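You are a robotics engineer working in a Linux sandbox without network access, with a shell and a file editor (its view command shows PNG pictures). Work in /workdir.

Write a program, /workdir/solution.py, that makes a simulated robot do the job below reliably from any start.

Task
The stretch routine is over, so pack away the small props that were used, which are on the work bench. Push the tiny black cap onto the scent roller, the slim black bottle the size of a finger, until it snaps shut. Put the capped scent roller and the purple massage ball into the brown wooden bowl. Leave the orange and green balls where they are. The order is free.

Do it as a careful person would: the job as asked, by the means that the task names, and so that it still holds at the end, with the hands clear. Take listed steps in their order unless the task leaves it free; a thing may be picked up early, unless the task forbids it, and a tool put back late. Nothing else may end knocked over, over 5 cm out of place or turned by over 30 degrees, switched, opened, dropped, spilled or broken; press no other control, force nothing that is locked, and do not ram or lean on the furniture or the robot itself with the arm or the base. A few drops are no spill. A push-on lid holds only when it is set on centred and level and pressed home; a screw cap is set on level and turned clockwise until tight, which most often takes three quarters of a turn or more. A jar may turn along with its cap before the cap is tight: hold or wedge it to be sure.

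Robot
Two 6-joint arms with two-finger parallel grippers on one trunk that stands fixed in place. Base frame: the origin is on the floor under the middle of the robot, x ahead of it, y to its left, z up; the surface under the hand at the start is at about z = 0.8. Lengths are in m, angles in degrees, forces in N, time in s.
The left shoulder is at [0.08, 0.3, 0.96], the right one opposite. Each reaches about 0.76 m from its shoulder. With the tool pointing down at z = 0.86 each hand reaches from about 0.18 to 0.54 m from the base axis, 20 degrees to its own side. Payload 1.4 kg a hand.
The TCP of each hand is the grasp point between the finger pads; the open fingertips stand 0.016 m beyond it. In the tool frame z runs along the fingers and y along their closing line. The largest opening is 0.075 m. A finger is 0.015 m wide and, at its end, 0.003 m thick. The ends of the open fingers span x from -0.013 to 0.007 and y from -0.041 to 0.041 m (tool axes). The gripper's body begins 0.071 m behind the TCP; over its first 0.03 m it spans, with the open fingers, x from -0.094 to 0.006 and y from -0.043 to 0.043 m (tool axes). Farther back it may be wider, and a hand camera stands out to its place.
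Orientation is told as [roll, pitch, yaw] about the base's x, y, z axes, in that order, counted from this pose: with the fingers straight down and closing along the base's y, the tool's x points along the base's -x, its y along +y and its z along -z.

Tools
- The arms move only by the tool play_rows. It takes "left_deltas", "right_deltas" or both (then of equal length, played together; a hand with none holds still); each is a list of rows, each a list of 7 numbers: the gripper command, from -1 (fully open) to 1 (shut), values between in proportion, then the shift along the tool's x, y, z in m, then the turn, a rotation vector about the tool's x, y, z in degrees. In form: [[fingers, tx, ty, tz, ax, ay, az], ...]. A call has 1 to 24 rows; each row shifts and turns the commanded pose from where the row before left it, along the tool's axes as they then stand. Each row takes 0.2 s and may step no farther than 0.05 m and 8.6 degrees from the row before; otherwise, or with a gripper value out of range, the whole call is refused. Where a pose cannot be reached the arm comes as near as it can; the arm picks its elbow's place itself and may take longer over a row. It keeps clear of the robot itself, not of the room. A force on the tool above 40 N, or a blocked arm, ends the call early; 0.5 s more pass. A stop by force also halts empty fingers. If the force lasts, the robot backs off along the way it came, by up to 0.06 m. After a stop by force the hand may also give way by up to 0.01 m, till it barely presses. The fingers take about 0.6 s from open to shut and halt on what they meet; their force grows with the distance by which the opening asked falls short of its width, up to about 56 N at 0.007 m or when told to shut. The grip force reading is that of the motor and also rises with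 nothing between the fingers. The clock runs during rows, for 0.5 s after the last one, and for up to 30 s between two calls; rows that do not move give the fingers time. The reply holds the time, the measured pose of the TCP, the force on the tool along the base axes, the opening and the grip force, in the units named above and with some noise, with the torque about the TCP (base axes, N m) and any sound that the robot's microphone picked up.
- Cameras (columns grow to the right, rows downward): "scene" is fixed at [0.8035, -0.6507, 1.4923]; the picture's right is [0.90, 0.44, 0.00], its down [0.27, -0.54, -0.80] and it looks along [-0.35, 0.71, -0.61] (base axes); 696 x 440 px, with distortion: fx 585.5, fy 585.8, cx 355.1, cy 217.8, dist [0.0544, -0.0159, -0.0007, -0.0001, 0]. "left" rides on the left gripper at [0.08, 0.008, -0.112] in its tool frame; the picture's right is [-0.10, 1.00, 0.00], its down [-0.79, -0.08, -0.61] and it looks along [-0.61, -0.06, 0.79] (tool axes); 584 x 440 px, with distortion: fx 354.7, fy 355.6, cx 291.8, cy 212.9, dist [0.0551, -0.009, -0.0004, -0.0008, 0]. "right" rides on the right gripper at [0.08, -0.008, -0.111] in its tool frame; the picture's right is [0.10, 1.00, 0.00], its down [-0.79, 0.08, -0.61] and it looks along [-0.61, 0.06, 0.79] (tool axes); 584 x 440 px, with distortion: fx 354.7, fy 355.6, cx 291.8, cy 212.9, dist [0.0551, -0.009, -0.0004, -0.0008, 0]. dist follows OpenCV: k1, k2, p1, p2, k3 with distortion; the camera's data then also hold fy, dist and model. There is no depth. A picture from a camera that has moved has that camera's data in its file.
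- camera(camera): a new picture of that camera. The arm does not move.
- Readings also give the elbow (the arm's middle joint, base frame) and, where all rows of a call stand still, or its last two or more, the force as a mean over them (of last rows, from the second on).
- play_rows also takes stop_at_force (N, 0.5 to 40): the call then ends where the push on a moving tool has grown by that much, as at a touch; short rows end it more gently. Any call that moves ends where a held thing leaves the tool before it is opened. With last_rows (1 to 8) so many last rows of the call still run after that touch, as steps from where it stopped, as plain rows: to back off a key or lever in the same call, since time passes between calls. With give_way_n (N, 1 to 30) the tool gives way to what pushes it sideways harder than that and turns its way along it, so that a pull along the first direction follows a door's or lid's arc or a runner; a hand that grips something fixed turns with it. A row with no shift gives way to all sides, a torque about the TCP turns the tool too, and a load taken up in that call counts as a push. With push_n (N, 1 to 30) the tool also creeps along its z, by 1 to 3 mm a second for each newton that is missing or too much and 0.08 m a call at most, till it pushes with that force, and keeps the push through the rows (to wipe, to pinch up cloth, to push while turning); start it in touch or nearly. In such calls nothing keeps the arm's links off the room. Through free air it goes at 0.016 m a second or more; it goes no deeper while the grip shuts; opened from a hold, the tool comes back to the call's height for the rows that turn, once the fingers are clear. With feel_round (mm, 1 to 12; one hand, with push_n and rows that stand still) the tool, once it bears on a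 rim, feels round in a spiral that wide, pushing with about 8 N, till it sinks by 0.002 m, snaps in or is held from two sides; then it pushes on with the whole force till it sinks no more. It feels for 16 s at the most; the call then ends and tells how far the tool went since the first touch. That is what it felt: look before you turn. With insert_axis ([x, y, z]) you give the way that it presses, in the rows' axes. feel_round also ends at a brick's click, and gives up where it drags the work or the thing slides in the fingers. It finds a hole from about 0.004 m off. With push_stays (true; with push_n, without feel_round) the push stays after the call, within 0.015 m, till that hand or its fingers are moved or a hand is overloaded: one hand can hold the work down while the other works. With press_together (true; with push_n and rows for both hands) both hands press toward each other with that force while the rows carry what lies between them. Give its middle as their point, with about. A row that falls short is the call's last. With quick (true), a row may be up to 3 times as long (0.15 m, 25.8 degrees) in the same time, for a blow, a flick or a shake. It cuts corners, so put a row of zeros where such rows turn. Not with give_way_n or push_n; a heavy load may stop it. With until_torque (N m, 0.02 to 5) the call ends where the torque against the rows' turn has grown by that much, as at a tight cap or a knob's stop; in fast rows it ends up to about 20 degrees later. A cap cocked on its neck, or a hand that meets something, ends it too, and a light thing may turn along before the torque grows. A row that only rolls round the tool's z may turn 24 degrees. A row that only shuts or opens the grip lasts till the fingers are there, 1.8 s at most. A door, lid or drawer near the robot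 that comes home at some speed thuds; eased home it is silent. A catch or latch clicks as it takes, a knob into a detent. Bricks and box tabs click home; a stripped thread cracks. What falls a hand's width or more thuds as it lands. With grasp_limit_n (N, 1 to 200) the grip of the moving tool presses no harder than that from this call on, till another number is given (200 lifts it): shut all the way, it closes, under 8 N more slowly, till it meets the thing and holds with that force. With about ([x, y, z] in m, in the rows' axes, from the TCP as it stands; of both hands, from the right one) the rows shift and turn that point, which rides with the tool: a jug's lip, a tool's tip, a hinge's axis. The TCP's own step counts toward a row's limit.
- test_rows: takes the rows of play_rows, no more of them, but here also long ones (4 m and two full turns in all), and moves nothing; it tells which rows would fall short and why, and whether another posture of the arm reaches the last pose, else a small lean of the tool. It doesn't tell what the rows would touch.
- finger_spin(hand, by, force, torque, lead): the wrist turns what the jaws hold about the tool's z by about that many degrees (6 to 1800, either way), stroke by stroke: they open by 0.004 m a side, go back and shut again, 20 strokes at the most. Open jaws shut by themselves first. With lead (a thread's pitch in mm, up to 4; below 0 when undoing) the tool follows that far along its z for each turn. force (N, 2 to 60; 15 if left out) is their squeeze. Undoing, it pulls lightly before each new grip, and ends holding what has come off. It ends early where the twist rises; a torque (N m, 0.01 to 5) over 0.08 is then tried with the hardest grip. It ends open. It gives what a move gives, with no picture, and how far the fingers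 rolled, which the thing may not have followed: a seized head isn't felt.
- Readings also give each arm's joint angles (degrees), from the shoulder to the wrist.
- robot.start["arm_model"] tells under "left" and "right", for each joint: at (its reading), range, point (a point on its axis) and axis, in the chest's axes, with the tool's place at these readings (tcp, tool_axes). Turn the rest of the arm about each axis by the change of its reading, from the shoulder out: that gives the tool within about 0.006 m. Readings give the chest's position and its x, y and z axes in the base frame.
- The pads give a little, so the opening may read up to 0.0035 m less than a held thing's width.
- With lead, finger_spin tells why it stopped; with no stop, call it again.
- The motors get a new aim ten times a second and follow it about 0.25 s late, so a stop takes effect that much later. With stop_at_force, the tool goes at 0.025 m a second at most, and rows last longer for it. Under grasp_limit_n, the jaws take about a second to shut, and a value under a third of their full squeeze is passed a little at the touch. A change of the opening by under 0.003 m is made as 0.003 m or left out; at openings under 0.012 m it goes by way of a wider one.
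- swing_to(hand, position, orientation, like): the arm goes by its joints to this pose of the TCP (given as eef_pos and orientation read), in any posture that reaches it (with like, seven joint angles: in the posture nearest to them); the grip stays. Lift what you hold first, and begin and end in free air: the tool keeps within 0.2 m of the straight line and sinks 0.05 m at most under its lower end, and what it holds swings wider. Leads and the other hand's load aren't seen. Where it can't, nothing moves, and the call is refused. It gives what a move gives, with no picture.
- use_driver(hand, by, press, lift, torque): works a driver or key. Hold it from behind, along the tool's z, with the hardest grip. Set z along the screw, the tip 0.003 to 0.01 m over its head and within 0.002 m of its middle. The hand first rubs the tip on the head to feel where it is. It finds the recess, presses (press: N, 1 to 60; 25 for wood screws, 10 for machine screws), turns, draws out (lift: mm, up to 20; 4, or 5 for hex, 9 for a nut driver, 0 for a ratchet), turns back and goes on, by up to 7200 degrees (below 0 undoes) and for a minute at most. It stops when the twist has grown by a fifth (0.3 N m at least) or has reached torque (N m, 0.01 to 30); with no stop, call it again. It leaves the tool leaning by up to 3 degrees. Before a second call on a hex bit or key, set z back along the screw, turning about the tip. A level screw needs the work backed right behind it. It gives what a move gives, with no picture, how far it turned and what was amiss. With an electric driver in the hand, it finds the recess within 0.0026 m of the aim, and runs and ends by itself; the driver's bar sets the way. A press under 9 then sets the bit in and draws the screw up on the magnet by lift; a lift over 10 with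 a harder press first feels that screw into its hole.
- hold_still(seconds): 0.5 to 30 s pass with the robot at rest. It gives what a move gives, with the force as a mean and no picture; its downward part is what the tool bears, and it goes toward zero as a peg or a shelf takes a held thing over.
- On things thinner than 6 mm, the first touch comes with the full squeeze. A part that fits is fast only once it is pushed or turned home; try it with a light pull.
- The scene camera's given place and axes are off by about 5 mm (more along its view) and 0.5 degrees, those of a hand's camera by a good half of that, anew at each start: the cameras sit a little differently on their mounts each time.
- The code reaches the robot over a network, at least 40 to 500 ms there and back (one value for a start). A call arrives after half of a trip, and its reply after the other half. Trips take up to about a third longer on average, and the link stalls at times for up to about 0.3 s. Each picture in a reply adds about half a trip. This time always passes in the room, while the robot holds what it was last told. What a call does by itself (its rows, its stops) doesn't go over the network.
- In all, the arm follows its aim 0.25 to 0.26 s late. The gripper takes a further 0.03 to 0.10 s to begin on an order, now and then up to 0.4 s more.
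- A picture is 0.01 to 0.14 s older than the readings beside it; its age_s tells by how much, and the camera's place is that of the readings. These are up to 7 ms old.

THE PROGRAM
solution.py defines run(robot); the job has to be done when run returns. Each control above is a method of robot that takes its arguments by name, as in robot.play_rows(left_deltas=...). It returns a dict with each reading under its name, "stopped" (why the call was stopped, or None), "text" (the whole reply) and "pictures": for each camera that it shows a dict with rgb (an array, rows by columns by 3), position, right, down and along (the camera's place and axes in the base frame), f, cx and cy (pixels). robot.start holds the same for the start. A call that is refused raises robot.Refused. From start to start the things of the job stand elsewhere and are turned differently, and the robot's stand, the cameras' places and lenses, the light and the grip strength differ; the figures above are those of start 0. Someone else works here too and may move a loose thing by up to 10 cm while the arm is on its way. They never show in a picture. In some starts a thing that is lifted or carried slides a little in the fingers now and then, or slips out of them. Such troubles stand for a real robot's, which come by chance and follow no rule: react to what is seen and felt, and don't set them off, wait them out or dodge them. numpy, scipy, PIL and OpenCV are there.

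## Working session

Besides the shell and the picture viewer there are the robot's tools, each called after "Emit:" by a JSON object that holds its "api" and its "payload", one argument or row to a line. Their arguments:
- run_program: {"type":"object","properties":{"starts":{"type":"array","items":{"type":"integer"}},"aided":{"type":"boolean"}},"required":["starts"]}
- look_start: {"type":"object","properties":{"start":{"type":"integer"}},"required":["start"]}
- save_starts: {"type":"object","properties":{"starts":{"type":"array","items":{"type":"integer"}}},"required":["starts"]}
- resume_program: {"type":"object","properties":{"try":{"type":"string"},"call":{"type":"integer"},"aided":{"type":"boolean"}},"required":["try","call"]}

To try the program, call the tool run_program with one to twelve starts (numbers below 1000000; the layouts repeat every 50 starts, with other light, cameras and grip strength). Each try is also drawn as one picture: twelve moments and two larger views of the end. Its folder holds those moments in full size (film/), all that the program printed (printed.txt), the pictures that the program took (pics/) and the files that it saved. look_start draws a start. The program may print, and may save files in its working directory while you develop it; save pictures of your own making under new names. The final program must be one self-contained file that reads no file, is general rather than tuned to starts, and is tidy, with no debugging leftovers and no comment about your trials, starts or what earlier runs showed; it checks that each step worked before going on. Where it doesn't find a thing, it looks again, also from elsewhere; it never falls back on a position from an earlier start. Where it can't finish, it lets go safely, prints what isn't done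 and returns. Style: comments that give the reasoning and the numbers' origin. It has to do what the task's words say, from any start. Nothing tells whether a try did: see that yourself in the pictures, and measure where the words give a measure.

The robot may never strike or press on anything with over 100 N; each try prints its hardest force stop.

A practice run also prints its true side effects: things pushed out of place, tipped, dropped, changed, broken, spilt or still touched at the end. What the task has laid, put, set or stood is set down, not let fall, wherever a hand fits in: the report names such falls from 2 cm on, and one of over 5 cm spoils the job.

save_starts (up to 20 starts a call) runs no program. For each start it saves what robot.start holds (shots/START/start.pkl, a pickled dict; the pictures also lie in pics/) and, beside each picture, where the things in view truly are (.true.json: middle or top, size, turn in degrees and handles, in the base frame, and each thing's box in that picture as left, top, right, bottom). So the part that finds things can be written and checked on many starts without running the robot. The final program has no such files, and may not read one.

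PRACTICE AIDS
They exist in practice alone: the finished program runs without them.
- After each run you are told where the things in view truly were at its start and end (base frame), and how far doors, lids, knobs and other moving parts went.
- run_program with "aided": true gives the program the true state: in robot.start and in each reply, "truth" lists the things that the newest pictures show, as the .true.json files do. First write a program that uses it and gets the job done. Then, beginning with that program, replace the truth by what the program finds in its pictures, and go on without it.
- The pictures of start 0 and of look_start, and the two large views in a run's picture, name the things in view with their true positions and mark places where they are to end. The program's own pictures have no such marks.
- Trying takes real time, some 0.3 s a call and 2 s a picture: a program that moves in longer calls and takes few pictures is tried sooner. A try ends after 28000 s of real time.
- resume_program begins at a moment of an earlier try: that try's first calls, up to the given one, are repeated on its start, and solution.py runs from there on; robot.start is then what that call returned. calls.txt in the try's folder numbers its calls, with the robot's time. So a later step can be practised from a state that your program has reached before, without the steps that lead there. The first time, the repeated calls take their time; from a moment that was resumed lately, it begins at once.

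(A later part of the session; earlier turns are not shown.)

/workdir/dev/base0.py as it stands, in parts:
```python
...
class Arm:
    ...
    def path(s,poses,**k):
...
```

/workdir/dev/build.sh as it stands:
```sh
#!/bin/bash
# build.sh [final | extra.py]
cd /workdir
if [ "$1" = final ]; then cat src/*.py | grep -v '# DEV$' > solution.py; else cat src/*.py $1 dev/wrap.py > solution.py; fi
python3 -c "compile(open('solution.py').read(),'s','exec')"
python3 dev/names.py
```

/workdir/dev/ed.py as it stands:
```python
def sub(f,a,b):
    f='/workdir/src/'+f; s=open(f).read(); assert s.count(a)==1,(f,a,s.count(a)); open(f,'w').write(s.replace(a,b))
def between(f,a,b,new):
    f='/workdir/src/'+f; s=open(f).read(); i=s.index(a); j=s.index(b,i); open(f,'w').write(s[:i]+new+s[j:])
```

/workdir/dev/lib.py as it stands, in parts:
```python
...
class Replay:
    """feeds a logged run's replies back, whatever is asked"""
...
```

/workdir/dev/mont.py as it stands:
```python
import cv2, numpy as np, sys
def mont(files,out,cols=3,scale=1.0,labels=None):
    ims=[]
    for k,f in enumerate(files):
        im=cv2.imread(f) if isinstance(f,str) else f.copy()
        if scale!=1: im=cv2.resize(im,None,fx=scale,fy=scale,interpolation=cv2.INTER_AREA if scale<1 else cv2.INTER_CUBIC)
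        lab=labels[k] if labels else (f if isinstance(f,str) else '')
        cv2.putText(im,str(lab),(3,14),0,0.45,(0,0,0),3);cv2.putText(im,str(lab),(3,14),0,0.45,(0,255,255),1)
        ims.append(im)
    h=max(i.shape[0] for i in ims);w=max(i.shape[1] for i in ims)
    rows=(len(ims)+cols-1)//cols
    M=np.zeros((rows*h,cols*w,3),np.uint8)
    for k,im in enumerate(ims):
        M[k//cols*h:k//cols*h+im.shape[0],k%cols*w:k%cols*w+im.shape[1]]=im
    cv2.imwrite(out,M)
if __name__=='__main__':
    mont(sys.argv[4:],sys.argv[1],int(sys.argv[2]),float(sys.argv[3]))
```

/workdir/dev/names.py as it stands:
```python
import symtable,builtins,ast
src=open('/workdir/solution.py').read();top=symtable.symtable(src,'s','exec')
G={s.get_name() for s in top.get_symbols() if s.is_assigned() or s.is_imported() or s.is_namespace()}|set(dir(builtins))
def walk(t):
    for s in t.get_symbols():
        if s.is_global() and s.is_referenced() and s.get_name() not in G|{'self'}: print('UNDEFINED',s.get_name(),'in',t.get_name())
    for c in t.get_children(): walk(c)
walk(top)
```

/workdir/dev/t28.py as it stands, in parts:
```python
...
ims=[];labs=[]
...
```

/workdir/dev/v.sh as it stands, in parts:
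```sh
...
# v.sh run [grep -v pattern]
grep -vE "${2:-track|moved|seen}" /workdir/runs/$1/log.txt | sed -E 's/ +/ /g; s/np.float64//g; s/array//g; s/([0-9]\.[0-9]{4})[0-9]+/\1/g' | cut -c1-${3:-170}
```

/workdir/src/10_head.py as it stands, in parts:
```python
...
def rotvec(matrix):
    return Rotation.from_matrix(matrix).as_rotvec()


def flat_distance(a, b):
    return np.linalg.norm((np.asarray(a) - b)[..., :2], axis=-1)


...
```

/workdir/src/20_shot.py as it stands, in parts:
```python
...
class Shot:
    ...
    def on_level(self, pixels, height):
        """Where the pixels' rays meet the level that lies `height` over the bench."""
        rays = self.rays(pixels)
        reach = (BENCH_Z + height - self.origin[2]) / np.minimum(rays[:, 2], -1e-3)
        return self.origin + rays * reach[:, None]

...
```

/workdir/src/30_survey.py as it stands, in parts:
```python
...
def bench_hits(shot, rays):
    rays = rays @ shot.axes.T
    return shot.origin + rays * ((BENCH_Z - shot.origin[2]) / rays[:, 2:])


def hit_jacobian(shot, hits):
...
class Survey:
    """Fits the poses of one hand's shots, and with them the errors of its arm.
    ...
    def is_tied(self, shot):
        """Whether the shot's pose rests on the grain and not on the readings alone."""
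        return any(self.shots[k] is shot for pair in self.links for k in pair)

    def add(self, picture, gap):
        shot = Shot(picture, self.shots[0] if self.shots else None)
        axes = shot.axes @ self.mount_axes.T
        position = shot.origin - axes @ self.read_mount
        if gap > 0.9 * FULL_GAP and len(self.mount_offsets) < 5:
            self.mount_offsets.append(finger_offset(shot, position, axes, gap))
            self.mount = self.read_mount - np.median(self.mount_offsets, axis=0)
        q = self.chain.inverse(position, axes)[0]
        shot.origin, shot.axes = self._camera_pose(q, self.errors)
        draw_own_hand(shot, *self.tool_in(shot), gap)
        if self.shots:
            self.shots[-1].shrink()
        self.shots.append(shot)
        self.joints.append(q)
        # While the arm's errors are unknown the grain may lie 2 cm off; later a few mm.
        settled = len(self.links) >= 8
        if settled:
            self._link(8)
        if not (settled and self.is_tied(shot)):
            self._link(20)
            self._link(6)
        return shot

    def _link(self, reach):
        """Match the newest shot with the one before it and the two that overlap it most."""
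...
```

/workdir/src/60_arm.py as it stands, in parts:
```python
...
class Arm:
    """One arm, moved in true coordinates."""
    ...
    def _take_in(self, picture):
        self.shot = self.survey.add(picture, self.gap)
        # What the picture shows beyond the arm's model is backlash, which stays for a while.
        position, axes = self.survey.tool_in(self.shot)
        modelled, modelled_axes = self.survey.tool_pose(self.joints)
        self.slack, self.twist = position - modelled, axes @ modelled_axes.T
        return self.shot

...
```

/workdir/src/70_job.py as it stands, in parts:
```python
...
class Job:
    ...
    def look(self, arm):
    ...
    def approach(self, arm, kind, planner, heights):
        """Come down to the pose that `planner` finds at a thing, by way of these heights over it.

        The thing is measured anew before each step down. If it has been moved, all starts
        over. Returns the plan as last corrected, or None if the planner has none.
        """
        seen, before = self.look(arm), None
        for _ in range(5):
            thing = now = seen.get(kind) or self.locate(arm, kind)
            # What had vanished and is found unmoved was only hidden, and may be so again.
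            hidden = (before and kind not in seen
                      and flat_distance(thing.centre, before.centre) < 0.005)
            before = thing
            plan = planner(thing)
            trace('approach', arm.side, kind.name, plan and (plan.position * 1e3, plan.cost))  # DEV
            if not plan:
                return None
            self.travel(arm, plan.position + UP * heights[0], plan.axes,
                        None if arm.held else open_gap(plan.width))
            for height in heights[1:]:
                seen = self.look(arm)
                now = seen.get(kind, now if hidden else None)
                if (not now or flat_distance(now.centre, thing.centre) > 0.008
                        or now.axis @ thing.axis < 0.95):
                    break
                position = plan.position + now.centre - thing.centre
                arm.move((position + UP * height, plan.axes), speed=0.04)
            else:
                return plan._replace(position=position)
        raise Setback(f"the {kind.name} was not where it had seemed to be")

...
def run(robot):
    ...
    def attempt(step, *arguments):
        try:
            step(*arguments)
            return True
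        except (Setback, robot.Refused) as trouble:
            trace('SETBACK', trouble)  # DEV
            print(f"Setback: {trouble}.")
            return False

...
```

```bash
cd /workdir && sed -n '101,108p;137,186p' runs/030_start33/log.txt | sed -E 's/ +/ /g; s/np.float64//g; s/array//g; s/([0-9]\.[0-9]{2})[0-9]+/\1/g' | cut -c1-150; echo; grep -n -A34 "locate left capped" runs/029_start19/log.txt | head -40 | sed -E 's/ +/ /g; s/np.float64//g; s/array//g; s/([0-9]\.[0-9]{2})[0-9]+/\1/g' | cut -c1-150
```

```text
[72 129s] ROUND ['capped scent roller', 'purple ball']
[72 129s] locate left bowl
[73 134s] moved [0.4 0.4 1.1] q [-29. 11. 99. 69. 90. 2.] F 0.4
[74 138s] moved [-0.5 0.1 1.2] q [12. 47. 47. 74. 90. 0.] F -1.9
[75 138s] seen bowl[695. 163.] e[-4. -0.]; purple[669. -48.] e[ 5. -6.];
[75 138s] locate left capped scent roller
[76 142s] moved [ 0.8 1.7 -0.5] q [44. 44. 51. 80. 88. 1.] F 1.5
[77 142s] seen capped[451. -91.] e[ 0. -1.];
[99 190s] locate left purple ball
[100 194s] moved [ 2.8 -0.3 1.4] q [29. 46. 49. 67. 88. 1.] F -2.4
[101 194s] seen bowl[695. 160.] e[-4. -3.]; purple[669. -44.] e[ 5. -2.];
[101 194s] approach left purple ball (([667.36, -43.46, 826.83]), (7.00))
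[102 198s] moved [-1. 2.2 4.3] q [29. 66. 34. 23. 88. 1.] F -0.3
[103 200s] moved [-4.7 3.2 5.6] q [29. 67. 34. 22. 88. 1.] F 0.3
[104 200s] seen purple[662. -40.] e[-2. 2.];
[104 200s] approach left purple ball (([660.05, -39.45, 826.83]), (3.91))
[105 203s] moved [1.2 0.2 0.8] q [29. 67. 34. 23. 88. 1.] F 0.8
[106 203s] seen purple[668. -44.] e[ 4. -2.];
[107 208s] moved [-0.2 0.4 2. ] q [29. 72. 39. 13. 88. 1.] F 0.93
[108 208s] seen purple[670. -47.] e[ 6. -5.];
[108 208s] approach left purple ball (([668.51, -46.41, 826.83]), (23.90))
[109 212s] moved [-2.9 3.2 -0.1] q [29. 68. 32. 24. 89. 1.] F -1.5
[110 214s] moved [-2.5 1.9 -2. ] q [29. 67. 34. 23. 88. 1.] F -0.8
[111 216s] moved [-5. 4.2 5.2] q [29. 67. 33. 22. 89. 1.] F 0.7
[112 216s] seen purple[663. -42.] e[-1. 0.];
[112 216s] approach left purple ball (([661.23, -40.59, 826.83]), (5.08))
[113 219s] moved [-1.6 2.3 -2.8] q [29. 67. 34. 23. 88. 1.] F -0.4
[114 220s] moved [ 1.7 -1.9 6.3] q [29. 67. 33. 23. 88. 1.] F -0.4
[115 220s] seen purple[663. -41.] e[-1. 1.];
[116 226s] moved [-0.1 0.3 0.6] q [29. 70. 44. 11. 88. 1.] F 2.2
[117 226s] seen purple[670. -48.] e[ 6. -6.];
[117 226s] approach left purple ball (([668.44, -46.65, 826.83]), (24.10))
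[118 230s] moved [-0.5 1.5 -2.6] q [29. 67. 33. 23. 88. 1.] F -2.5
[119 231s] moved [-0.9 0.5 -1.5] q [29. 67. 34. 23. 88. 1.] F -1.4
[120 233s] moved [-6.3 3.4 1.3] q [29. 67. 34. 22. 88. 1.] F 0.9
[121 233s] seen purple[663. -41.] e[-1. 1.];
[121 233s] SETBACK the purple ball was not where it had seemed to be
[121 233s] ROUND ['purple ball']
[121 233s] locate left bowl
[122 236s] moved [-1.4 1.6 -2.8] q [29. 67. 34. 23. 88. 1.] F -1.8
[123 239s] moved [-0.6 0.1 -0.9] q [12. 45. 50. 71. 89. 0.] F 0.2
[124 239s] seen bowl[696. 164.] e[-3. 1.]; purple[670. -46.] e[ 6. -4.]; capped LYING[717. 154.] e[ 2. -1.];
[124 239s] locate left purple ball
[125 243s] moved [ 2.5 -0.4 2.2] q [29. 46. 49. 67. 88. 1.] F 0.5
[126 243s] seen bowl[695. 160.] e[-4. -3.]; purple[669. -44.] e[ 5. -2.]; capped LYING[717. 158.] e[2. 3.];
[126 243s] approach left purple ball (([667.23, -43.14, 826.83]), (22.64))
[127 247s] moved [-0.3 0.2 4.2] q [29. 66. 34. 24. 88. 1.] F 0.1
[128 249s] moved [-6. 3.4 2.8] q [29. 67. 35. 22. 88. 1.] F 1.41
[129 249s] seen purple[663. -41.] e[-1. 1.];
[130 254s] moved [ 0.5 -0.5 3. ] q [29. 69. 44. 11. 88. 1.] F 1.3
[131 254s] seen purple[670. -47.] e[ 6. -5.];
[132 257s] moved [ 1.3 -1.1 3.8] q [29. 74. 35. 14. 89. 1.] F 1.6
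[134 260s] closed 0.05
[135 260s] held [-3.78 -0.88 -0.71] [-0.82 0. -0.57]
[135 260s] HELD true-est [-7.4 6.4 -2.5] tilt 1 0 z [0.79, 0.86] gap 0.05 tied True
[135 260s] lay fall 0.00 3.21
[135 260s] approach left bowl (([679.21, 168.8 , 840.03]), (3.21))
[136 265s] moved [-9. 7.1 -2.3] q [29. 65. 34. 24. 89. 1.] F -2.3

106:[75 166s] locate left capped scent roller
107-[76 171s] moved [-0.6 -0. 5.6] q [46. 44. 51. 82. 89. -1.] F -1.4
108-[77 171s] seen purple[426. 54.] e[8. 9.]; capped[421. -81.] e[-8. 7.];
109-[77 171s] approach left capped scent roller (([417.04, -81.64, 861.95]), (6.76))
110-[78 188s] moved [-0.3 1. -0.8] q [ 61. 47. 67. 56. 123. -107.] F 0.3
111-[79 190s] moved [ 0.3 -0.3 -0.6] q [ 61. 47. 68. 54. 123. -107.] F 1.9
112-[80 190s] seen purple[439. 64.] e[21. 19.]; capped[436. -79.] e[7. 9.];
113-[80 190s] approach left capped scent roller (([431.59, -80.58, 861.95]), (6.78))
114-[81 193s] moved [-0.3 0.5 1.9] q [ 59. 49. 64. 56. 122. -109.] F -0.2
115-[82 193s] seen purple[419. 40.] e[ 1. -5.]; capped[423. -96.] e[-6. -8.];
116-[82 193s] approach left capped scent roller (([419.23, -97.01, 861.95]), (7.15))
117-[83 197s] moved [-0. 0. 2.8] q [ 59. 56. 52. 67. 122. -113.] F -0.3
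118-[84 197s] seen purple[418. 46.] e[0. 1.]; capped[428. -89.] e[-1. -1.];
119-[84 197s] approach left capped scent roller (([423.46, -89.97, 861.95]), (6.95))
120-[85 200s] moved [-0.7 -0.6 0.3] q [ 59. 54. 56. 64. 121. -115.] F 0.1
121-[86 200s] seen purple[418. 47.] e[0. 2.]; capped[428. -88.] e[-1. 0.];
122-[87 204s] moved [-0.4 -0.6 2.1] q [ 59. 55. 62. 56. 121. -116.] F 1.3
123-[88 204s] seen purple[418. 48.] e[0. 3.]; capped[428. -88.] e[-1. 0.];
124-[89 207s] moved [ 0.5 -1.8 3.5] q [ 59. 56. 61. 56. 121. -116.] F 0.98
125-[91 210s] closed 0.01
126-[92 210s] held [-15.28 -0.2 28.9 ] [ 0.58 0.01 -0.81]
127-[92 210s] HELD true-est [ 0.3 -0.5 -7.5] tilt 1 0 z [0.8, 0.84] gap 0.01 tied True
128-[92 210s] lay fall 0.00 3.22
129-[92 210s] approach left bowl (([673.68, 193.85, 825.18]), (3.22))
130-[93 214s] moved [ 0.8 0. -2.2] q [ 58. 55. 59. 59. 121. -116.] F -1.4
131-[95 224s] moved [ 1.5 -0.2 3. ] q [10. 64. 35. 41. 89. -7.] F 0.6
132-[96 224s] HELD true-est [-0.7 -0.2 -4. ] tilt 76 80 z [0.86, 0.89] gap 0.01 tied True
133-[96 224s] seen bowl[720. 211.] e[5. 0.];
134-[96 224s] locate left bowl
135-[97 228s] moved [0.3 0. 4.8] q [ 0. 56. 30. 84. 89. -7.] F 2.6
136-[98 230s] moved [-2.9 -0.3 -3.9] q [ 0. 56. 32. 83. 89. -7.] F 0.14
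137-[99 230s] HELD true-est [-1.3 -0.7 -9.5] tilt 45 50 z [0.88, 0.92] gap 0.01 tied True
138-[99 230s] seen bowl[718. 213.] e[3. 2.];
139-[99 230s] lay fall 0.00 5.45
140-[99 230s] approach left bowl (([701.35, 215.22, 825.61]), (5.45))
```

```bash
cd /workdir/dev && cat > t44.py <<'EOF'
exec(open('lib.py').read())
run_,side,ks=sys.argv[1],sys.argv[2],eval(sys.argv[3])
r=Replay(run_);a=Arm(r,side);ims=[]
mg=match_grain;mp=match_patch;cnt=[0,0]
def match_patch(p,w):
    m=mp(p,w);cnt[0]+=1;cnt[1]+=m is not None;return m
log=[]
def match_grain(f,s,reach):
    cnt[:]=0,0;m=mg(f,s,reach);log.append('%d:%d/%d%s'%(reach,cnt[1],cnt[0],'*' if m else ''));return m
for k,c in enumerate(r.L):
    if side+'_deltas' in c['k']: a.reply=c['r']
    if c['k'].get('camera')==side:
        log.clear();s=a._take_in(c['r']['pictures'][side])
        if k<=max(ks): print(k,a.survey.is_tied(s),'slack',(a.slack*1e3).round(1),np.degrees(rotvec(a.twist)).round(1),' '.join(log))
        if k in ks:
            im=s.rgb[...,::-1].copy();im[s.wood==0]//=2;ims.append(im)
mont(ims,'/tmp/m%s.png'%run_[-2:],3,.7)
EOF
python3 t44.py 030_start33 left '[101,104,108]'; python3 t44.py 029_start19 left '[77,80,84]'; python3 -c "
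import cv2,numpy as np
cv2.imwrite('/tmp/m.png',np.vstack([cv2.imread('/tmp/m33.png'),cv2.imread('/tmp/m19.png')]))"
```

```text
75 True slack [-0.4  0.2 -0.2] [0.  0.1 0.1] 20:16/16* 6:18/18*
77 True slack [-0.6  0.7  0.2] [0.  0.1 0.1] 20:3/3 20:39/39* 6:3/3 6:40/40*
81 True slack [-0.4  0.6  0.1] [-0.1  0.2 -0. ] 20:22/22* 20:104/104* 6:19/19* 6:106/107*
83 True slack [-0.   0.5  0.5] [-0.2  0.2 -0.1] 20:74/74* 20:114/114* 6:72/74* 6:116/116*
87 True slack [-0.5  0.2  0.4] [-0.2  0.2 -0.1] 20:103/104* 20:106/107* 6:101/101* 6:103/103*
91 False slack [-0.   0.1 -0.2] [0.  0.  0.1] 8:0/0 8:0/0 8:0/0 20:0/0 20:0/0 20:0/0 6:0/0 6:0/0 6:0/0
93 False slack [0.1 0.  0. ] [-0.  0.  0.] 8:0/0 8:0/0 20:0/0 20:0/0 6:0/0 6:0/0
97 True slack [-0.6 -1.6 -0.2] [ 0.1  0.1 -0.1] 8:146/149* 8:38/39* 8:0/0
99 True slack [-0.3 -1.1  0.4] [ 0.1  0.  -0.1] 8:154/155* 8:151/154*
101 True slack [-0.1  1.5  0.4] [0.1 0.1 0.1] 8:77/78* 8:90/94* 8:88/90*
104 True slack [-0.1  0.9 -1.5] [0.1 0.2 0.1] 8:3/4 8:5/11 20:4/4 20:11/11* 6:5/5 6:12/13*
106 True slack [-0.7  0.5 -2. ] [0.1 0.3 0. ] 8:3/12 8:17/68 20:12/12* 20:68/68* 6:12/14* 6:63/63*
108 True slack [-0.8  0.1 -0.5] [0.  0.3 0.1] 8:9/9* 8:10/14* 8:0/0
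75 False slack [-0.6 -0.3  0.1] [ 0.  0. -0.] 20:3/22 6:0/22
77 False slack [-1.  -0.2 -0.2] [ 0.1  0.1 -0. ] 20:0/3 20:1/30 6:0/3 6:0/30
80 False slack [-0.5  1.5 -0.2] [ 0.2 -0.1  0.1] 20:0/0 20:11/60 6:0/0 6:4/60
82 True slack [-1.9  0.2 -0.3] [ 0.2 -0.1 -0.1] 20:11/65 20:125/126* 6:8/79 6:143/143*
84 True slack [-1.3  0.6 -0.6] [ 0.3 -0.2 -0. ] 20:112/112* 20:114/114* 6:111/111* 6:113/113*
```

View /tmp/m.png

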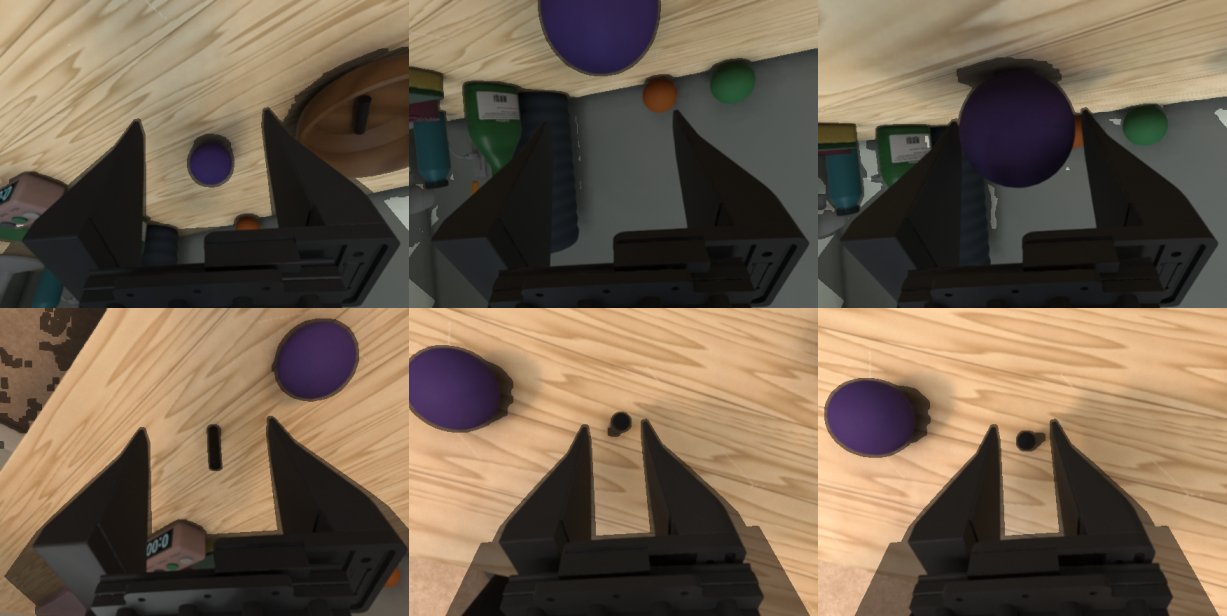

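```bash
cd /workdir/dev && cat > t45.py <<'EOF'
exec(open('lib.py').read())
runs=sorted(os.path.basename(os.path.dirname(f)) for f in glob.glob('/workdir/runs/0[23]*/poses.pkl'))
runs=runs[int(sys.argv[1])::2];done=set()
link=Survey._link
for run_ in runs:
    r=Replay(run_);lay=int(run_.split('start')[1])
    if lay in done: continue
    done.add(lay)
    for side in ('left','right'):
        out=[]
        for wide in (20,40):
            Survey._link=lambda s,reach:link(s,wide if reach==20 else reach)
            a=Arm(r,side);res='';P=[];t=time.time()
            for k,c in enumerate(r.L):
                if side+'_deltas' in c['k']: a.reply=c['r']
                if c['k'].get('camera')==side:
                    s=a._take_in(c['r']['pictures'][side]);res+='T' if a.survey.is_tied(s) else '-';P.append(s.on_level([[292,150]],0)[0])
                    if len(res)==5: break
            fin=[s.on_level([[292,150]],0)[0] for s in a.survey.shots[1:]]
            out.append((res,np.array(P),np.array(fin),time.time()-t))
        if len(out[0][1]): print(run_,side[0],out[0][0],out[1][0],'drift',[int(flat_distance(o[1],o[2]).max()*1e3) for o in out],'final diff',round(flat_distance(out[0][2],out[1][2]).max()*1e3,1))
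EOF
(OMP_NUM_THREADS=1 python3 t45.py 0 > /tmp/f1.txt 2>&1 & OMP_NUM_THREADS=1 python3 t45.py 1 > /tmp/f2.txt 2>&1; wait); cat /tmp/f1.txt /tmp/f2.txt | wc -l; cat /tmp/f1.txt /tmp/f2.txt | awk '$3!="TTTTT" || $4!="TTTTT" || $NF>1.0' | cut -c1-120
```

```text
83
022_start24 l -TTTT -TTTT drift [8, 8] final diff 0.1
022_start39 l TTTTT TTTTT drift [20, 17] final diff 5.4
024_start4 l T-TTT T-TTT drift [26, 26] final diff 0.0
029_start105 l -TTTT -TTTT drift [100, 99] final diff 7.3
029_start105 r -TTTT -TTTT drift [3, 4] final diff 13.1
029_start19 l ---TT TTTTT drift [27, 2] final diff 6.6
029_start29 r -TTTT -TTTT drift [8, 8] final diff 0.1
029_start35 l TTTTT TTTTT drift [5, 7] final diff 14.9
029_start37 l -TTTT TTTTT drift [8, 7] final diff 0.7
030_start18 r -TTTT -TTTT drift [7, 7] final diff 0.2
030_start38 l TTTTT TTTTT drift [91, 72] final diff 12.0
021_start5 l -TTTT -TTTT drift [45, 45] final diff 0.4
023_start27 l T-TTT T-TTT drift [140, 140] final diff 1.8
023_start27 r TTTTT TTTTT drift [8, 8] final diff 5.4
024_start55 l -TTTT -TTTT drift [60, 60] final diff 8.1
024_start55 r --TTT --TTT drift [5, 5] final diff 0.2
025_start12 l TTTTT TTTTT drift [67, 76] final diff 10.4
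025_start12 r TTTTT TTTTT drift [5, 5] final diff 4.4
026_start7 l TTTTT TTTTT drift [16, 15] final diff 3.9
028_start22 l T-TTT T-TTT drift [18, 23] final diff 4.7
029_start15 l TTTTT TTTTT drift [6, 9] final diff 3.0
029_start26 l TTTTT TTTTT drift [37, 40] final diff 1.2
029_start30 l TTTTT TTTTT drift [40, 34] final diff 6.7
029_start34 r -TTTT -TTTT drift [5, 5] final diff 0.5
029_start36 l T-TTT T-TTT drift [9, 10] final diff 2.4
030_start11 l TTTTT TTTTT drift [16, 16] final diff 9.9
030_start24 l -TTTT -TTTT drift [7, 7] final diff 0.6
030_start39 l TTTTT TTTTT drift [40, 44] final diff 5.9
```

```bash
cd /workdir && python3 - <<'EOF'
import sys; sys.path.insert(0,'dev')
from ed import *
between('30_survey.py',"        # While the arm's errors are unknown the grain","        return shot\n\n    def _link",'''        # While the arm's errors are unknown the grain may lie up to 40 mm off; later a few mm.
        # What a wide search finds has to be confirmed by a narrow one.
        searches = [(20, 6), (40, 6)] if len(self.links) < 8 else [(8,), (20, 6), (40, 6)]
        for reaches in searches:
            for reach in reaches:
                self._link(reach)
            if self.is_tied(shot):
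                break
''')
sub('70_job.py','''        seen, before = self.look(arm), None
        for _ in range(5):
''','''        seen, before = self.look(arm), None
        # Near full stretch two views may disagree by a centimetre, so each new start allows more.
        for tolerance in np.linspace(0.008, 0.018, 5):
''')
sub('70_job.py','flat_distance(now.centre, thing.centre) > 0.008\n','flat_distance(now.centre, thing.centre) > tolerance\n')
sub('70_job.py','''        except (Setback, robot.Refused) as trouble:
''','''        # A view that leaves a fit with nothing to work on must not end the job with a full hand.
        except (Setback, robot.Refused, ValueError, cv2.error) as trouble:
''')
EOF
cd dev; python3 t44.py 029_start19 left '[77,80,84]'; python3 t44.py 029_start105 left '[100]' | head -8;  python3 t44.py 024_start55 right '[14]' 2>&1 | head -8; cd ..; grep -A22 "locate left capped" runs/029_start105/log.txt | head -24 | sed -E 's/ +/ /g; s/np.float64//g; s/array//g; s/([0-9]\.[0-9]{2})[0-9]+/\1/g' | grep -v moved | cut -c1-150
```

```text
75 True slack [-1.1 -0.6 -0.9] [ 0.   0.2 -0.1] 20:3/22 6:0/22 40:20/22* 6:43/46*
77 True slack [-1.2  0.2 -0.5] [0.1 0.2 0.1] 20:1/1 20:32/32* 6:0/0 6:32/32*
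80 True slack [-0.3  0.6 -0.8] [ 0.1 -0.3  0.1] 20:0/0 20:79/79* 6:0/0 6:77/80*
82 True slack [-1.8 -0.5 -0.6] [ 0.2 -0.3 -0.2] 20:84/84* 20:145/146* 6:84/86* 6:145/146*
84 True slack [-1.2 -0.2 -1. ] [ 0.2 -0.2 -0.1] 20:107/107* 20:110/110* 6:108/108* 6:111/111*
79 False slack [-1.1  0.2 -1.3] [-0.   0.3 -0. ] 20:0/2 6:0/2 40:0/2 6:0/2
82 True slack [-0.4 -1.  -0.4] [ 0.   0.  -0.2] 20:0/11 20:75/76* 6:0/37 6:117/123*
85 True slack [-1.1  0.6  0.9] [-0.3  0.3  0.1] 20:45/45* 20:6/6 6:43/45* 6:4/5
88 True slack [ 0.3 -0.7 -1.2] [0.  0.2 0.1] 20:0/0 20:39/41* 6:0/0 6:43/43*
90 True slack [ 0.1 -0.1 -0.7] [ 0.   0.2 -0.2] 20:41/41* 20:10/11* 6:38/39* 6:10/10*
93 True slack [-0.8 -0.1 -1. ] [0.  0.2 0. ] 20:46/46* 20:63/63* 20:23/23* 6:47/47* 6:63/63* 6:25/25*
95 True slack [-0.3 -0.5 -1. ] [ 0.   0.3 -0.1] 8:47/48* 8:58/59*
97 True slack [-1.4 -0.5 -0.6] [-0.1  0.3 -0.2] 8:36/36* 8:54/54* 8:3/3
5 False slack [-0.2 -0.1 -0.5] [ 0. -0. -0.] 20:2/2 6:2/2 40:2/2 6:2/2
7 False slack [-0.1 -0.8 -0.2] [ 0.  0. -0.] 20:9/9* 20:0/0 6:7/7 6:0/0 40:9/9* 40:0/0 6:7/7 6:0/0
10 True slack [-0.6  1.2  0.4] [ 0.1 -0.1  0.1] 20:43/43* 20:80/81* 6:42/44* 6:77/79*
12 True slack [-0.7  1.2 -0.6] [-0.   0.   0.2] 20:111/111* 20:48/48* 6:115/115* 6:46/48*
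14 True slack [-0.2 -1.4 -0.7] [-0.1  0.1 -0.1] 20:113/113* 20:111/111* 6:111/114* 6:112/114*
[82 136s] locate left capped scent roller
[85 142s] seen purple[497. -78.] e[ 8. -11.]; capped[ 501. -204.] e[ 8. -14.];
[85 142s] approach left capped scent roller (([ 494.96, -198.62, 857.63]), (27.32))
[88 149s] seen capped[ 496. -199.] e[ 3. -9.];
[90 153s] seen capped[ 492. -195.] e[-1. -5.];
[90 153s] approach left capped scent roller (([ 486.39, -189.41, 858.34]), (26.60))
[93 157s] seen capped[ 498. -203.] e[ 5. -13.];
[93 157s] approach left capped scent roller (([ 492.12, -196.66, 857.63]), (27.30))
[95 159s] seen capped[ 499. -203.] e[ 6. -13.];
[97 163s] seen capped[ 495. -199.] e[ 2. -9.];
[100 167s] closed 0.01
[101 167s] held [19.03 0.02 19.98] [-0.87 0. -0.5 ]
[101 167s] HELD true-est [-2.1 8.8 -7.5] tilt 0 0 z [0.8, 0.84] gap 0.01 tied TrueTraceback (most recent call last):
  File "/workdir/dev/t44.py", line 17, in <module>
    mont(ims,'/tmp/m%s.png'%run_[-2:],3,.7)
    ~~~~^^^^^^^^^^^^^^^^^^^^^^^^^^^^^^^^^^^
  File "/workdir/dev/mont.py", line 10, in mont
    h=max(i.shape[0] for i in ims);w=max(i.shape[1] for i in ims)
ValueError: max() iterable argument is empty
```

```bash
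cd /workdir && grep -n "tolerance" src/70_job.py && grep -n "searches" src/30_survey.py && dev/build.sh && df -h /workdir | tail -1
```

```text
189:        for tolerance in np.linspace(0.008, 0.018, 5):
204:                if (not now or flat_distance(now.centre, thing.centre) > tolerance
179:        searches = [(20, 6), (40, 6)] if len(self.links) < 8 else [(8,), (20, 6), (40, 6)]
180:        for reaches in searches:
/dev/vda        252G  8.1G   74G  10% /
```

Emit:
{"api": "run_program", "payload": {
  "starts": [24,83,69,51,56,58,67,73],
  "aided": true
}}

```text
start 24: the program ran to its end; ended at 260 s after 139 calls; force stops 0; side effects: none; picture: runs/031_start24/film.png
truly, at the start (base frame, m): scent roller middle [0.618, -0.211, 0.824], turned -8.0 degrees; massage ball middle [0.532, -0.012, 0.831], turned 174.0 degrees; ball bowl middle [0.792, 0.096, 0.828], turned -2.0 degrees; roller cap middle [0.5, -0.22, 0.81], turned 0.0 degrees; add key middle [0.631, -0.405, 0.859], slid to -0.0 (shut 0.0, open 0.002); hold timer middle [0.625, -0.445, 0.829], turned -90.0 degrees; start key middle [0.631, -0.445, 0.859], slid to -0.0 (shut 0.0, open 0.002); clear key middle [0.631, -0.485, 0.859], slid to -0.0 (shut 0.0, open 0.002); strap ring middle [0.597, -0.545, 0.802], turned 0.0 degrees; yoga block middle [0.715, 0.385, 0.838], turned -9.0 degrees; sponge middle [0.725, -0.425, 0.816]; mat spray trigger middle [0.81, -0.419, 0.98], turned to -0.0 degrees (shut 0.0, open 20.0)
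truly, at the end (base frame, m): scent roller middle [0.838, 0.096, 0.813], turned 165.0 degrees; massage ball middle [0.759, 0.103, 0.837], turned -168.0 degrees; ball bowl middle [0.792, 0.096, 0.828], turned -2.0 degrees; start key middle [0.631, -0.445, 0.859], slid to -0.0 (shut 0.0, open 0.002); add key middle [0.631, -0.405, 0.859], slid to -0.0 (shut 0.0, open 0.002); hold timer middle [0.625, -0.445, 0.829], turned -90.0 degrees; clear key middle [0.631, -0.485, 0.859], slid to -0.0 (shut 0.0, open 0.002); strap ring middle [0.597, -0.545, 0.802], turned 0.0 degrees; yoga block middle [0.715, 0.385, 0.838], turned -9.0 degrees; sponge middle [0.725, -0.425, 0.816]
truly, parts that move: add key slides from 0 (shut) to 2 (open) mm: -0 at the start, -0 to -0 on the way, -0 at the end; start key slides from 0 (shut) to 2 (open) mm: -0 at the start, -0 to -0 on the way, -0 at the end; clear key slides from 0 (shut) to 2 (open) mm: -0 at the start, -0 to -0 on the way, -0 at the end; mat spray trigger turns from 0 (shut) to 20 (open) degrees: -0 at the start, -0 to -0 on the way, -0 at the end; middle bench drawer slides from 0 (shut) to 360 (open) mm: 0 at the start, 0 to 0 on the way, 0 at the end

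start 83: the program ran to its end; ended at 232 s after 128 calls; force stops 0; side effects: none; picture: runs/031_start83/film.png
truly, at the start (base frame, m): scent roller middle [0.64, -0.174, 0.824], turned -31.0 degrees; massage ball middle [0.664, -0.042, 0.831], turned 167.0 degrees; ball bowl middle [0.699, 0.163, 0.828], turned 53.0 degrees; roller cap middle [0.45, -0.17, 0.81], turned 0.0 degrees; add key middle [0.581, -0.355, 0.859], slid to -0.0 (shut 0.0, open 0.002); start key middle [0.581, -0.395, 0.859], slid to -0.0 (shut 0.0, open 0.002); hold timer middle [0.575, -0.395, 0.829], turned -90.0 degrees; clear key middle [0.581, -0.435, 0.859], slid to -0.0 (shut 0.0, open 0.002); strap ring middle [0.547, -0.495, 0.802], turned 0.0 degrees; sponge middle [0.675, -0.375, 0.816]; yoga block middle [0.665, 0.435, 0.838], turned -9.0 degrees; mat spray trigger middle [0.76, -0.369, 0.98], turned to -0.0 degrees (shut 0.0, open 20.0); mat spray middle [0.79, -0.365, 0.912], turned 8.0 degrees; stretch strap middle [0.731, -0.549, 0.819], its own corners [[0.568, -0.515, 0.802], [0.761, -0.57, 0.801], [0.761, -0.57, 0.841], [0.568, -0.475, 0.802]], 21% lying open
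truly, at the end (base frame, m): scent roller middle [0.724, 0.148, 0.813], turned -68.0 degrees; massage ball middle [0.686, 0.164, 0.837], turned 173.0 degrees; ball bowl middle [0.699, 0.163, 0.828], turned 53.0 degrees; clear key middle [0.581, -0.435, 0.859], slid to -0.0 (shut 0.0, open 0.002); strap ring middle [0.547, -0.495, 0.802], turned 0.0 degrees; start key middle [0.581, -0.395, 0.859], slid to -0.0 (shut 0.0, open 0.002); hold timer middle [0.575, -0.395, 0.829], turned -90.0 degrees; add key middle [0.581, -0.355, 0.859], slid to -0.0 (shut 0.0, open 0.002); yoga block middle [0.665, 0.435, 0.838], turned -9.0 degrees; sponge middle [0.675, -0.375, 0.816]
truly, parts that move: add key slides from 0 (shut) to 2 (open) mm: -0 at the start, -0 to -0 on the way, -0 at the end; start key slides from 0 (shut) to 2 (open) mm: -0 at the start, -0 to -0 on the way, -0 at the end; clear key slides from 0 (shut) to 2 (open) mm: -0 at the start, -0 to -0 on the way, -0 at the end; mat spray trigger turns from 0 (shut) to 20 (open) degrees: -0 at the start, -0 to -0 on the way, -0 at the end

start 69: the program ran to its end; ended at 290 s after 132 calls; force stops 0; side effects: none; picture: runs/031_start69/film.png
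truly, at the start (base frame, m): scent roller middle [0.651, -0.233, 0.824], turned 36.0 degrees; massage ball middle [0.418, 0.045, 0.831], turned -76.0 degrees; ball bowl middle [0.715, 0.211, 0.828], turned -121.0 degrees; add key middle [0.581, -0.305, 0.859], slid to -0.0 (shut 0.0, open 0.002); start key middle [0.581, -0.345, 0.859], slid to -0.0 (shut 0.0, open 0.002); hold timer middle [0.575, -0.345, 0.829], turned -90.0 degrees; roller cap middle [0.45, -0.12, 0.81], turned 0.0 degrees; strap ring middle [0.547, -0.445, 0.802], turned 0.0 degrees; sponge middle [0.675, -0.325, 0.816]; yoga block middle [0.665, 0.485, 0.838], turned -9.0 degrees; mat spray trigger middle [0.76, -0.319, 0.98], turned to -0.0 degrees (shut 0.0, open 20.0); stretch strap middle [0.731, -0.499, 0.819], its own corners [[0.568, -0.465, 0.802], [0.761, -0.52, 0.801], [0.761, -0.52, 0.841], [0.568, -0.425, 0.802]], 21% lying open; mat spray middle [0.79, -0.315, 0.912], turned 8.0 degrees
truly, at the end (base frame, m): scent roller middle [0.745, 0.238, 0.813], turned 70.0 degrees; massage ball middle [0.719, 0.201, 0.837], turned -95.0 degrees; ball bowl middle [0.715, 0.211, 0.828], turned -121.0 degrees; strap ring middle [0.547, -0.445, 0.802], turned 0.0 degrees; start key middle [0.581, -0.345, 0.859], slid to -0.0 (shut 0.0, open 0.002); hold timer middle [0.575, -0.345, 0.829], turned -90.0 degrees; add key middle [0.581, -0.305, 0.859], slid to -0.0 (shut 0.0, open 0.002); yoga block middle [0.665, 0.485, 0.838], turned -9.0 degrees; sponge middle [0.675, -0.325, 0.816]; right bench drawer middle [0.5, -0.697, 0.668], slid to 0.0 (shut 0.0, open 0.36)
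truly, parts that move: add key slides from 0 (shut) to 2 (open) mm: -0 at the start, -0 to -0 on the way, -0 at the end; start key slides from 0 (shut) to 2 (open) mm: -0 at the start, -0 to -0 on the way, -0 at the end; mat spray trigger turns from 0 (shut) to 20 (open) degrees: -0 at the start, -0 to -0 on the way, -0 at the end; clear key slides from 0 (shut) to 2 (open) mm: -0 at the start, -0 to -0 on the way, -0 at the end; middle bench drawer slides from 0 (shut) to 360 (open) mm: 0 at the start, 0 to 0 on the way, 0 at the end; right bench drawer slides from 0 (shut) to 360 (open) mm: 0 at the start, 0 to 0 on the way, 0 at the end

start 51: the program ran to its end; ended at 210 s after 116 calls; force stops 0; side effects: none; picture: runs/031_start51/film.png
truly, at the start (base frame, m): scent roller middle [0.64, -0.18, 0.824], turned 42.0 degrees; massage ball middle [0.53, 0.038, 0.831], turned 42.0 degrees; ball bowl middle [0.5, 0.186, 0.828], turned 0.0 degrees; roller cap middle [0.4, -0.22, 0.81], turned 0.0 degrees; add key middle [0.531, -0.405, 0.859], slid to -0.0 (shut 0.0, open 0.002); start key middle [0.531, -0.445, 0.859], slid to -0.0 (shut 0.0, open 0.002); hold timer middle [0.525, -0.445, 0.829], turned -90.0 degrees; clear key middle [0.531, -0.485, 0.859], slid to -0.0 (shut 0.0, open 0.002); yoga block middle [0.615, 0.385, 0.838], turned -9.0 degrees; sponge middle [0.625, -0.425, 0.816]; mat spray trigger middle [0.71, -0.419, 0.98], turned to -0.0 degrees (shut 0.0, open 20.0); mat spray middle [0.74, -0.415, 0.912], turned 8.0 degrees; stretch strap middle [0.681, -0.599, 0.819], its own corners [[0.518, -0.565, 0.802], [0.711, -0.62, 0.801], [0.711, -0.62, 0.841], [0.518, -0.525, 0.802]], 21% lying open
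truly, at the end (base frame, m): scent roller middle [0.515, 0.145, 0.813], turned -90.0 degrees; massage ball middle [0.503, 0.215, 0.837], turned 28.0 degrees; ball bowl middle [0.5, 0.186, 0.828], turned 0.0 degrees; start key middle [0.531, -0.445, 0.859], slid to -0.0 (shut 0.0, open 0.002); add key middle [0.531, -0.405, 0.859], slid to -0.0 (shut 0.0, open 0.002); clear key middle [0.531, -0.485, 0.859], slid to -0.0 (shut 0.0, open 0.002); hold timer middle [0.525, -0.445, 0.829], turned -90.0 degrees; strap ring middle [0.497, -0.545, 0.802], turned 0.0 degrees; yoga block middle [0.615, 0.385, 0.838], turned -9.0 degrees; sponge middle [0.625, -0.425, 0.816]; roller cap middle [0.487, 0.145, 0.813], turned -90.0 degrees; mat spray trigger middle [0.71, -0.419, 0.98], turned to -0.0 degrees (shut 0.0, open 20.0); stretch strap middle [0.681, -0.599, 0.819], its own corners [[0.518, -0.565, 0.802], [0.711, -0.62, 0.801], [0.711, -0.62, 0.841], [0.518, -0.525, 0.802]], 21% lying open; mat spray middle [0.74, -0.415, 0.912], turned 8.0 degrees
truly, parts that move: add key slides from 0 (shut) to 2 (open) mm: -0 at the start, -0 to -0 on the way, -0 at the end; start key slides from 0 (shut) to 2 (open) mm: -0 at the start, -0 to -0 on the way, -0 at the end; clear key slides from 0 (shut) to 2 (open) mm: -0 at the start, -0 to -0 on the way, -0 at the end; mat spray trigger turns from 0 (shut) to 20 (open) degrees: -0 at the start, -0 to -0 on the way, -0 at the end

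start 56: the program ran to its end; ended at 212 s after 119 calls; force stops 0; side effects: none; picture: runs/031_start56/film.png
truly, at the start (base frame, m): scent roller middle [0.503, -0.238, 0.824], turned 70.0 degrees; massage ball middle [0.382, -0.058, 0.831], turned -154.0 degrees; ball bowl middle [0.616, 0.183, 0.828], turned -1.0 degrees; add key middle [0.531, -0.355, 0.859], slid to -0.0 (shut 0.0, open 0.002); roller cap middle [0.4, -0.17, 0.81], turned 0.0 degrees; start key middle [0.531, -0.395, 0.859], slid to -0.0 (shut 0.0, open 0.002); hold timer middle [0.525, -0.395, 0.829], turned -90.0 degrees; clear key middle [0.531, -0.435, 0.859], slid to -0.0 (shut 0.0, open 0.002); strap ring middle [0.497, -0.495, 0.802], turned 0.0 degrees; sponge middle [0.625, -0.375, 0.816]; yoga block middle [0.615, 0.435, 0.838], turned -9.0 degrees; mat spray trigger middle [0.71, -0.369, 0.98], turned to -0.0 degrees (shut 0.0, open 20.0); mat spray middle [0.74, -0.365, 0.912], turned 8.0 degrees; stretch strap middle [0.681, -0.549, 0.819], its own corners [[0.518, -0.515, 0.802], [0.711, -0.57, 0.801], [0.711, -0.57, 0.841], [0.518, -0.475, 0.802]], 21% lying open
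truly, at the end (base frame, m): scent roller middle [0.638, 0.175, 0.813], turned 78.0 degrees; massage ball middle [0.575, 0.19, 0.837], turned -119.0 degrees; ball bowl middle [0.616, 0.183, 0.828], turned -1.0 degrees; clear key middle [0.531, -0.435, 0.859], slid to -0.0 (shut 0.0, open 0.002); start key middle [0.531, -0.395, 0.859], slid to -0.0 (shut 0.0, open 0.002); strap ring middle [0.497, -0.495, 0.802], turned 0.0 degrees; hold timer middle [0.525, -0.395, 0.829], turned -90.0 degrees; add key middle [0.531, -0.355, 0.859], slid to -0.0 (shut 0.0, open 0.002); yoga block middle [0.615, 0.435, 0.838], turned -9.0 degrees; sponge middle [0.625, -0.375, 0.816]; mat spray trigger middle [0.71, -0.369, 0.98], turned to -0.0 degrees (shut 0.0, open 20.0); stretch strap middle [0.681, -0.549, 0.819], its own corners [[0.518, -0.515, 0.802], [0.711, -0.57, 0.801], [0.711, -0.57, 0.841], [0.518, -0.475, 0.802]], 21% lying open; roller cap middle [0.61, 0.181, 0.813], turned -102.0 degrees; right bench drawer middle [0.45, -0.747, 0.668], slid to 0.0 (shut 0.0, open 0.36); resistance band middle [0.626, -0.704, 0.802], its own corners [[0.497, -0.785, 0.8], [0.69, -0.745, 0.805], [0.684, -0.628, 0.803], [0.491, -0.667, 0.8]], 29% lying open
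truly, parts that move: add key slides from 0 (shut) to 2 (open) mm: -0 at the start, -0 to -0 on the way, -0 at the end; start key slides from 0 (shut) to 2 (open) mm: -0 at the start, -0 to -0 on the way, -0 at the end; clear key slides from 0 (shut) to 2 (open) mm: -0 at the start, -0 to -0 on the way, -0 at the end; mat spray trigger turns from 0 (shut) to 20 (open) degrees: -0 at the start, -0 to -0 on the way, -0 at the end; right bench drawer slides from 0 (shut) to 360 (open) mm: 0 at the start, 0 to 0 on the way, 0 at the end

start 58: the program ran to its end; ended at 242 s after 136 calls; force stops 0; side effects: none; picture: runs/031_start58/film.png
truly, at the start (base frame, m): scent roller middle [0.642, -0.093, 0.824], turned -98.0 degrees; massage ball middle [0.422, 0.04, 0.831], turned -12.0 degrees; ball bowl middle [0.659, 0.183, 0.828], turned -89.0 degrees; roller cap middle [0.45, -0.17, 0.81], turned 0.0 degrees; add key middle [0.581, -0.355, 0.859], slid to -0.0 (shut 0.0, open 0.002); start key middle [0.581, -0.395, 0.859], slid to -0.0 (shut 0.0, open 0.002); hold timer middle [0.575, -0.395, 0.829], turned -90.0 degrees; clear key middle [0.581, -0.435, 0.859], slid to -0.0 (shut 0.0, open 0.002); strap ring middle [0.547, -0.495, 0.802], turned 0.0 degrees; sponge middle [0.675, -0.375, 0.816]; yoga block middle [0.665, 0.435, 0.838], turned -9.0 degrees; mat spray trigger middle [0.76, -0.369, 0.98], turned to -0.0 degrees (shut 0.0, open 20.0); mat spray middle [0.79, -0.365, 0.912], turned 8.0 degrees; stretch strap middle [0.731, -0.549, 0.819], its own corners [[0.568, -0.515, 0.802], [0.761, -0.57, 0.801], [0.761, -0.57, 0.841], [0.568, -0.475, 0.802]], 21% lying open
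truly, at the end (base frame, m): scent roller middle [0.682, 0.175, 0.813], turned 82.0 degrees; massage ball middle [0.623, 0.2, 0.837], turned 68.0 degrees; ball bowl middle [0.659, 0.183, 0.828], turned -89.0 degrees; clear key middle [0.581, -0.435, 0.859], slid to -0.0 (shut 0.0, open 0.002); strap ring middle [0.547, -0.495, 0.802], turned 0.0 degrees; start key middle [0.581, -0.395, 0.859], slid to -0.0 (shut 0.0, open 0.002); hold timer middle [0.575, -0.395, 0.829], turned -90.0 degrees; add key middle [0.581, -0.355, 0.859], slid to -0.0 (shut 0.0, open 0.002); yoga block middle [0.665, 0.435, 0.838], turned -9.0 degrees; sponge middle [0.675, -0.375, 0.816]
truly, parts that move: add key slides from 0 (shut) to 2 (open) mm: -0 at the start, -0 to -0 on the way, -0 at the end; start key slides from 0 (shut) to 2 (open) mm: -0 at the start, -0 to -0 on the way, -0 at the end; clear key slides from 0 (shut) to 2 (open) mm: -0 at the start, -0 to -0 on the way, -0 at the end; mat spray trigger turns from 0 (shut) to 20 (open) degrees: -0 at the start, -0 to -0 on the way, -0 at the end

start 67: the program ran to its end; ended at 239 s after 126 calls; force stops 0; side effects: none; picture: runs/031_start67/film.png
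truly, at the start (base frame, m): scent roller middle [0.585, -0.198, 0.824], turned -88.0 degrees; massage ball middle [0.486, -0.058, 0.831], turned 7.0 degrees; ball bowl middle [0.626, 0.151, 0.828], turned 143.0 degrees; roller cap middle [0.45, -0.17, 0.81], turned 0.0 degrees; hold timer middle [0.575, -0.395, 0.829], turned -90.0 degrees; strap ring middle [0.547, -0.495, 0.802], turned 0.0 degrees; yoga block middle [0.665, 0.435, 0.838], turned -9.0 degrees; stretch strap middle [0.731, -0.549, 0.819], its own corners [[0.568, -0.515, 0.802], [0.761, -0.57, 0.801], [0.761, -0.57, 0.841], [0.568, -0.475, 0.802]], 21% lying open
truly, at the end (base frame, m): scent roller middle [0.645, 0.132, 0.813], turned -176.0 degrees; massage ball middle [0.601, 0.157, 0.837], turned 25.0 degrees; ball bowl middle [0.626, 0.151, 0.828], turned 143.0 degrees; strap ring middle [0.547, -0.495, 0.802], turned 0.0 degrees; hold timer middle [0.575, -0.395, 0.829], turned -90.0 degrees; yoga block middle [0.665, 0.435, 0.838], turned -9.0 degrees; sponge middle [0.675, -0.375, 0.816]
truly, parts that move: add key slides from 0 (shut) to 2 (open) mm: -0 at the start, -0 to -0 on the way, -0 at the end; start key slides from 0 (shut) to 2 (open) mm: -0 at the start, -0 to -0 on the way, -0 at the end; mat spray trigger turns from 0 (shut) to 20 (open) degrees: -0 at the start, -0 to -0 on the way, -0 at the end; clear key slides from 0 (shut) to 2 (open) mm: -0 at the start, -0 to -0 on the way, -0 at the end

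start 73: the program ran to its end; ended at 429 s after 228 calls; force stops 0; side effects: none; picture: runs/031_start73/film.png
truly, at the start (base frame, m): scent roller middle [0.667, -0.082, 0.824], turned 50.0 degrees; massage ball middle [0.48, -0.039, 0.831], turned -168.0 degrees; ball bowl middle [0.586, 0.121, 0.828], turned 99.0 degrees; roller cap middle [0.45, -0.17, 0.81], turned 0.0 degrees; add key middle [0.581, -0.355, 0.859], slid to -0.0 (shut 0.0, open 0.002); start key middle [0.581, -0.395, 0.859], slid to -0.0 (shut 0.0, open 0.002); hold timer middle [0.575, -0.395, 0.829], turned -90.0 degrees; clear key middle [0.581, -0.435, 0.859], slid to -0.0 (shut 0.0, open 0.002); strap ring middle [0.547, -0.495, 0.802], turned 0.0 degrees; sponge middle [0.675, -0.375, 0.816]; yoga block middle [0.665, 0.435, 0.838], turned -9.0 degrees; mat spray trigger middle [0.76, -0.369, 0.98], turned to -0.0 degrees (shut 0.0, open 20.0); middle bench drawer middle [0.5, 0.0, 0.668], slid to 0.0 (shut 0.0, open 0.36); mat spray middle [0.79, -0.365, 0.912], turned 8.0 degrees; stretch strap middle [0.731, -0.549, 0.819], its own corners [[0.568, -0.515, 0.802], [0.761, -0.57, 0.801], [0.761, -0.57, 0.841], [0.568, -0.475, 0.802]], 21% lying open
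truly, at the end (base frame, m): scent roller middle [0.591, 0.137, 0.813], turned 112.0 degrees; massage ball middle [0.595, 0.102, 0.837], turned 155.0 degrees; ball bowl middle [0.586, 0.121, 0.828], turned 99.0 degrees; clear key middle [0.581, -0.435, 0.859], slid to -0.0 (shut 0.0, open 0.002); strap ring middle [0.547, -0.495, 0.802], turned 0.0 degrees; start key middle [0.581, -0.395, 0.859], slid to -0.0 (shut 0.0, open 0.002); hold timer middle [0.575, -0.395, 0.829], turned -90.0 degrees; add key middle [0.581, -0.355, 0.859], slid to -0.0 (shut 0.0, open 0.002); yoga block middle [0.665, 0.435, 0.838], turned -9.0 degrees; sponge middle [0.675, -0.375, 0.816]; roller cap middle [0.564, 0.126, 0.813], turned -70.0 degrees
truly, parts that move: add key slides from 0 (shut) to 2 (open) mm: -0 at the start, -0 to -0 on the way, -0 at the end; start key slides from 0 (shut) to 2 (open) mm: -0 at the start, -0 to -0 on the way, -0 at the end; clear key slides from 0 (shut) to 2 (open) mm: -0 at the start, -0 to -0 on the way, -0 at the end; mat spray trigger turns from 0 (shut) to 20 (open) degrees: -0 at the start, -0 to -0 on the way, -0 at the end; middle bench drawer slides from 0 (shut) to 360 (open) mm: 0 at the start, 0 to 0 on the way, 0 at the end
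Setback: the bowl is nowhere to be seen.
Setback: the bowl is nowhere to be seen.
```

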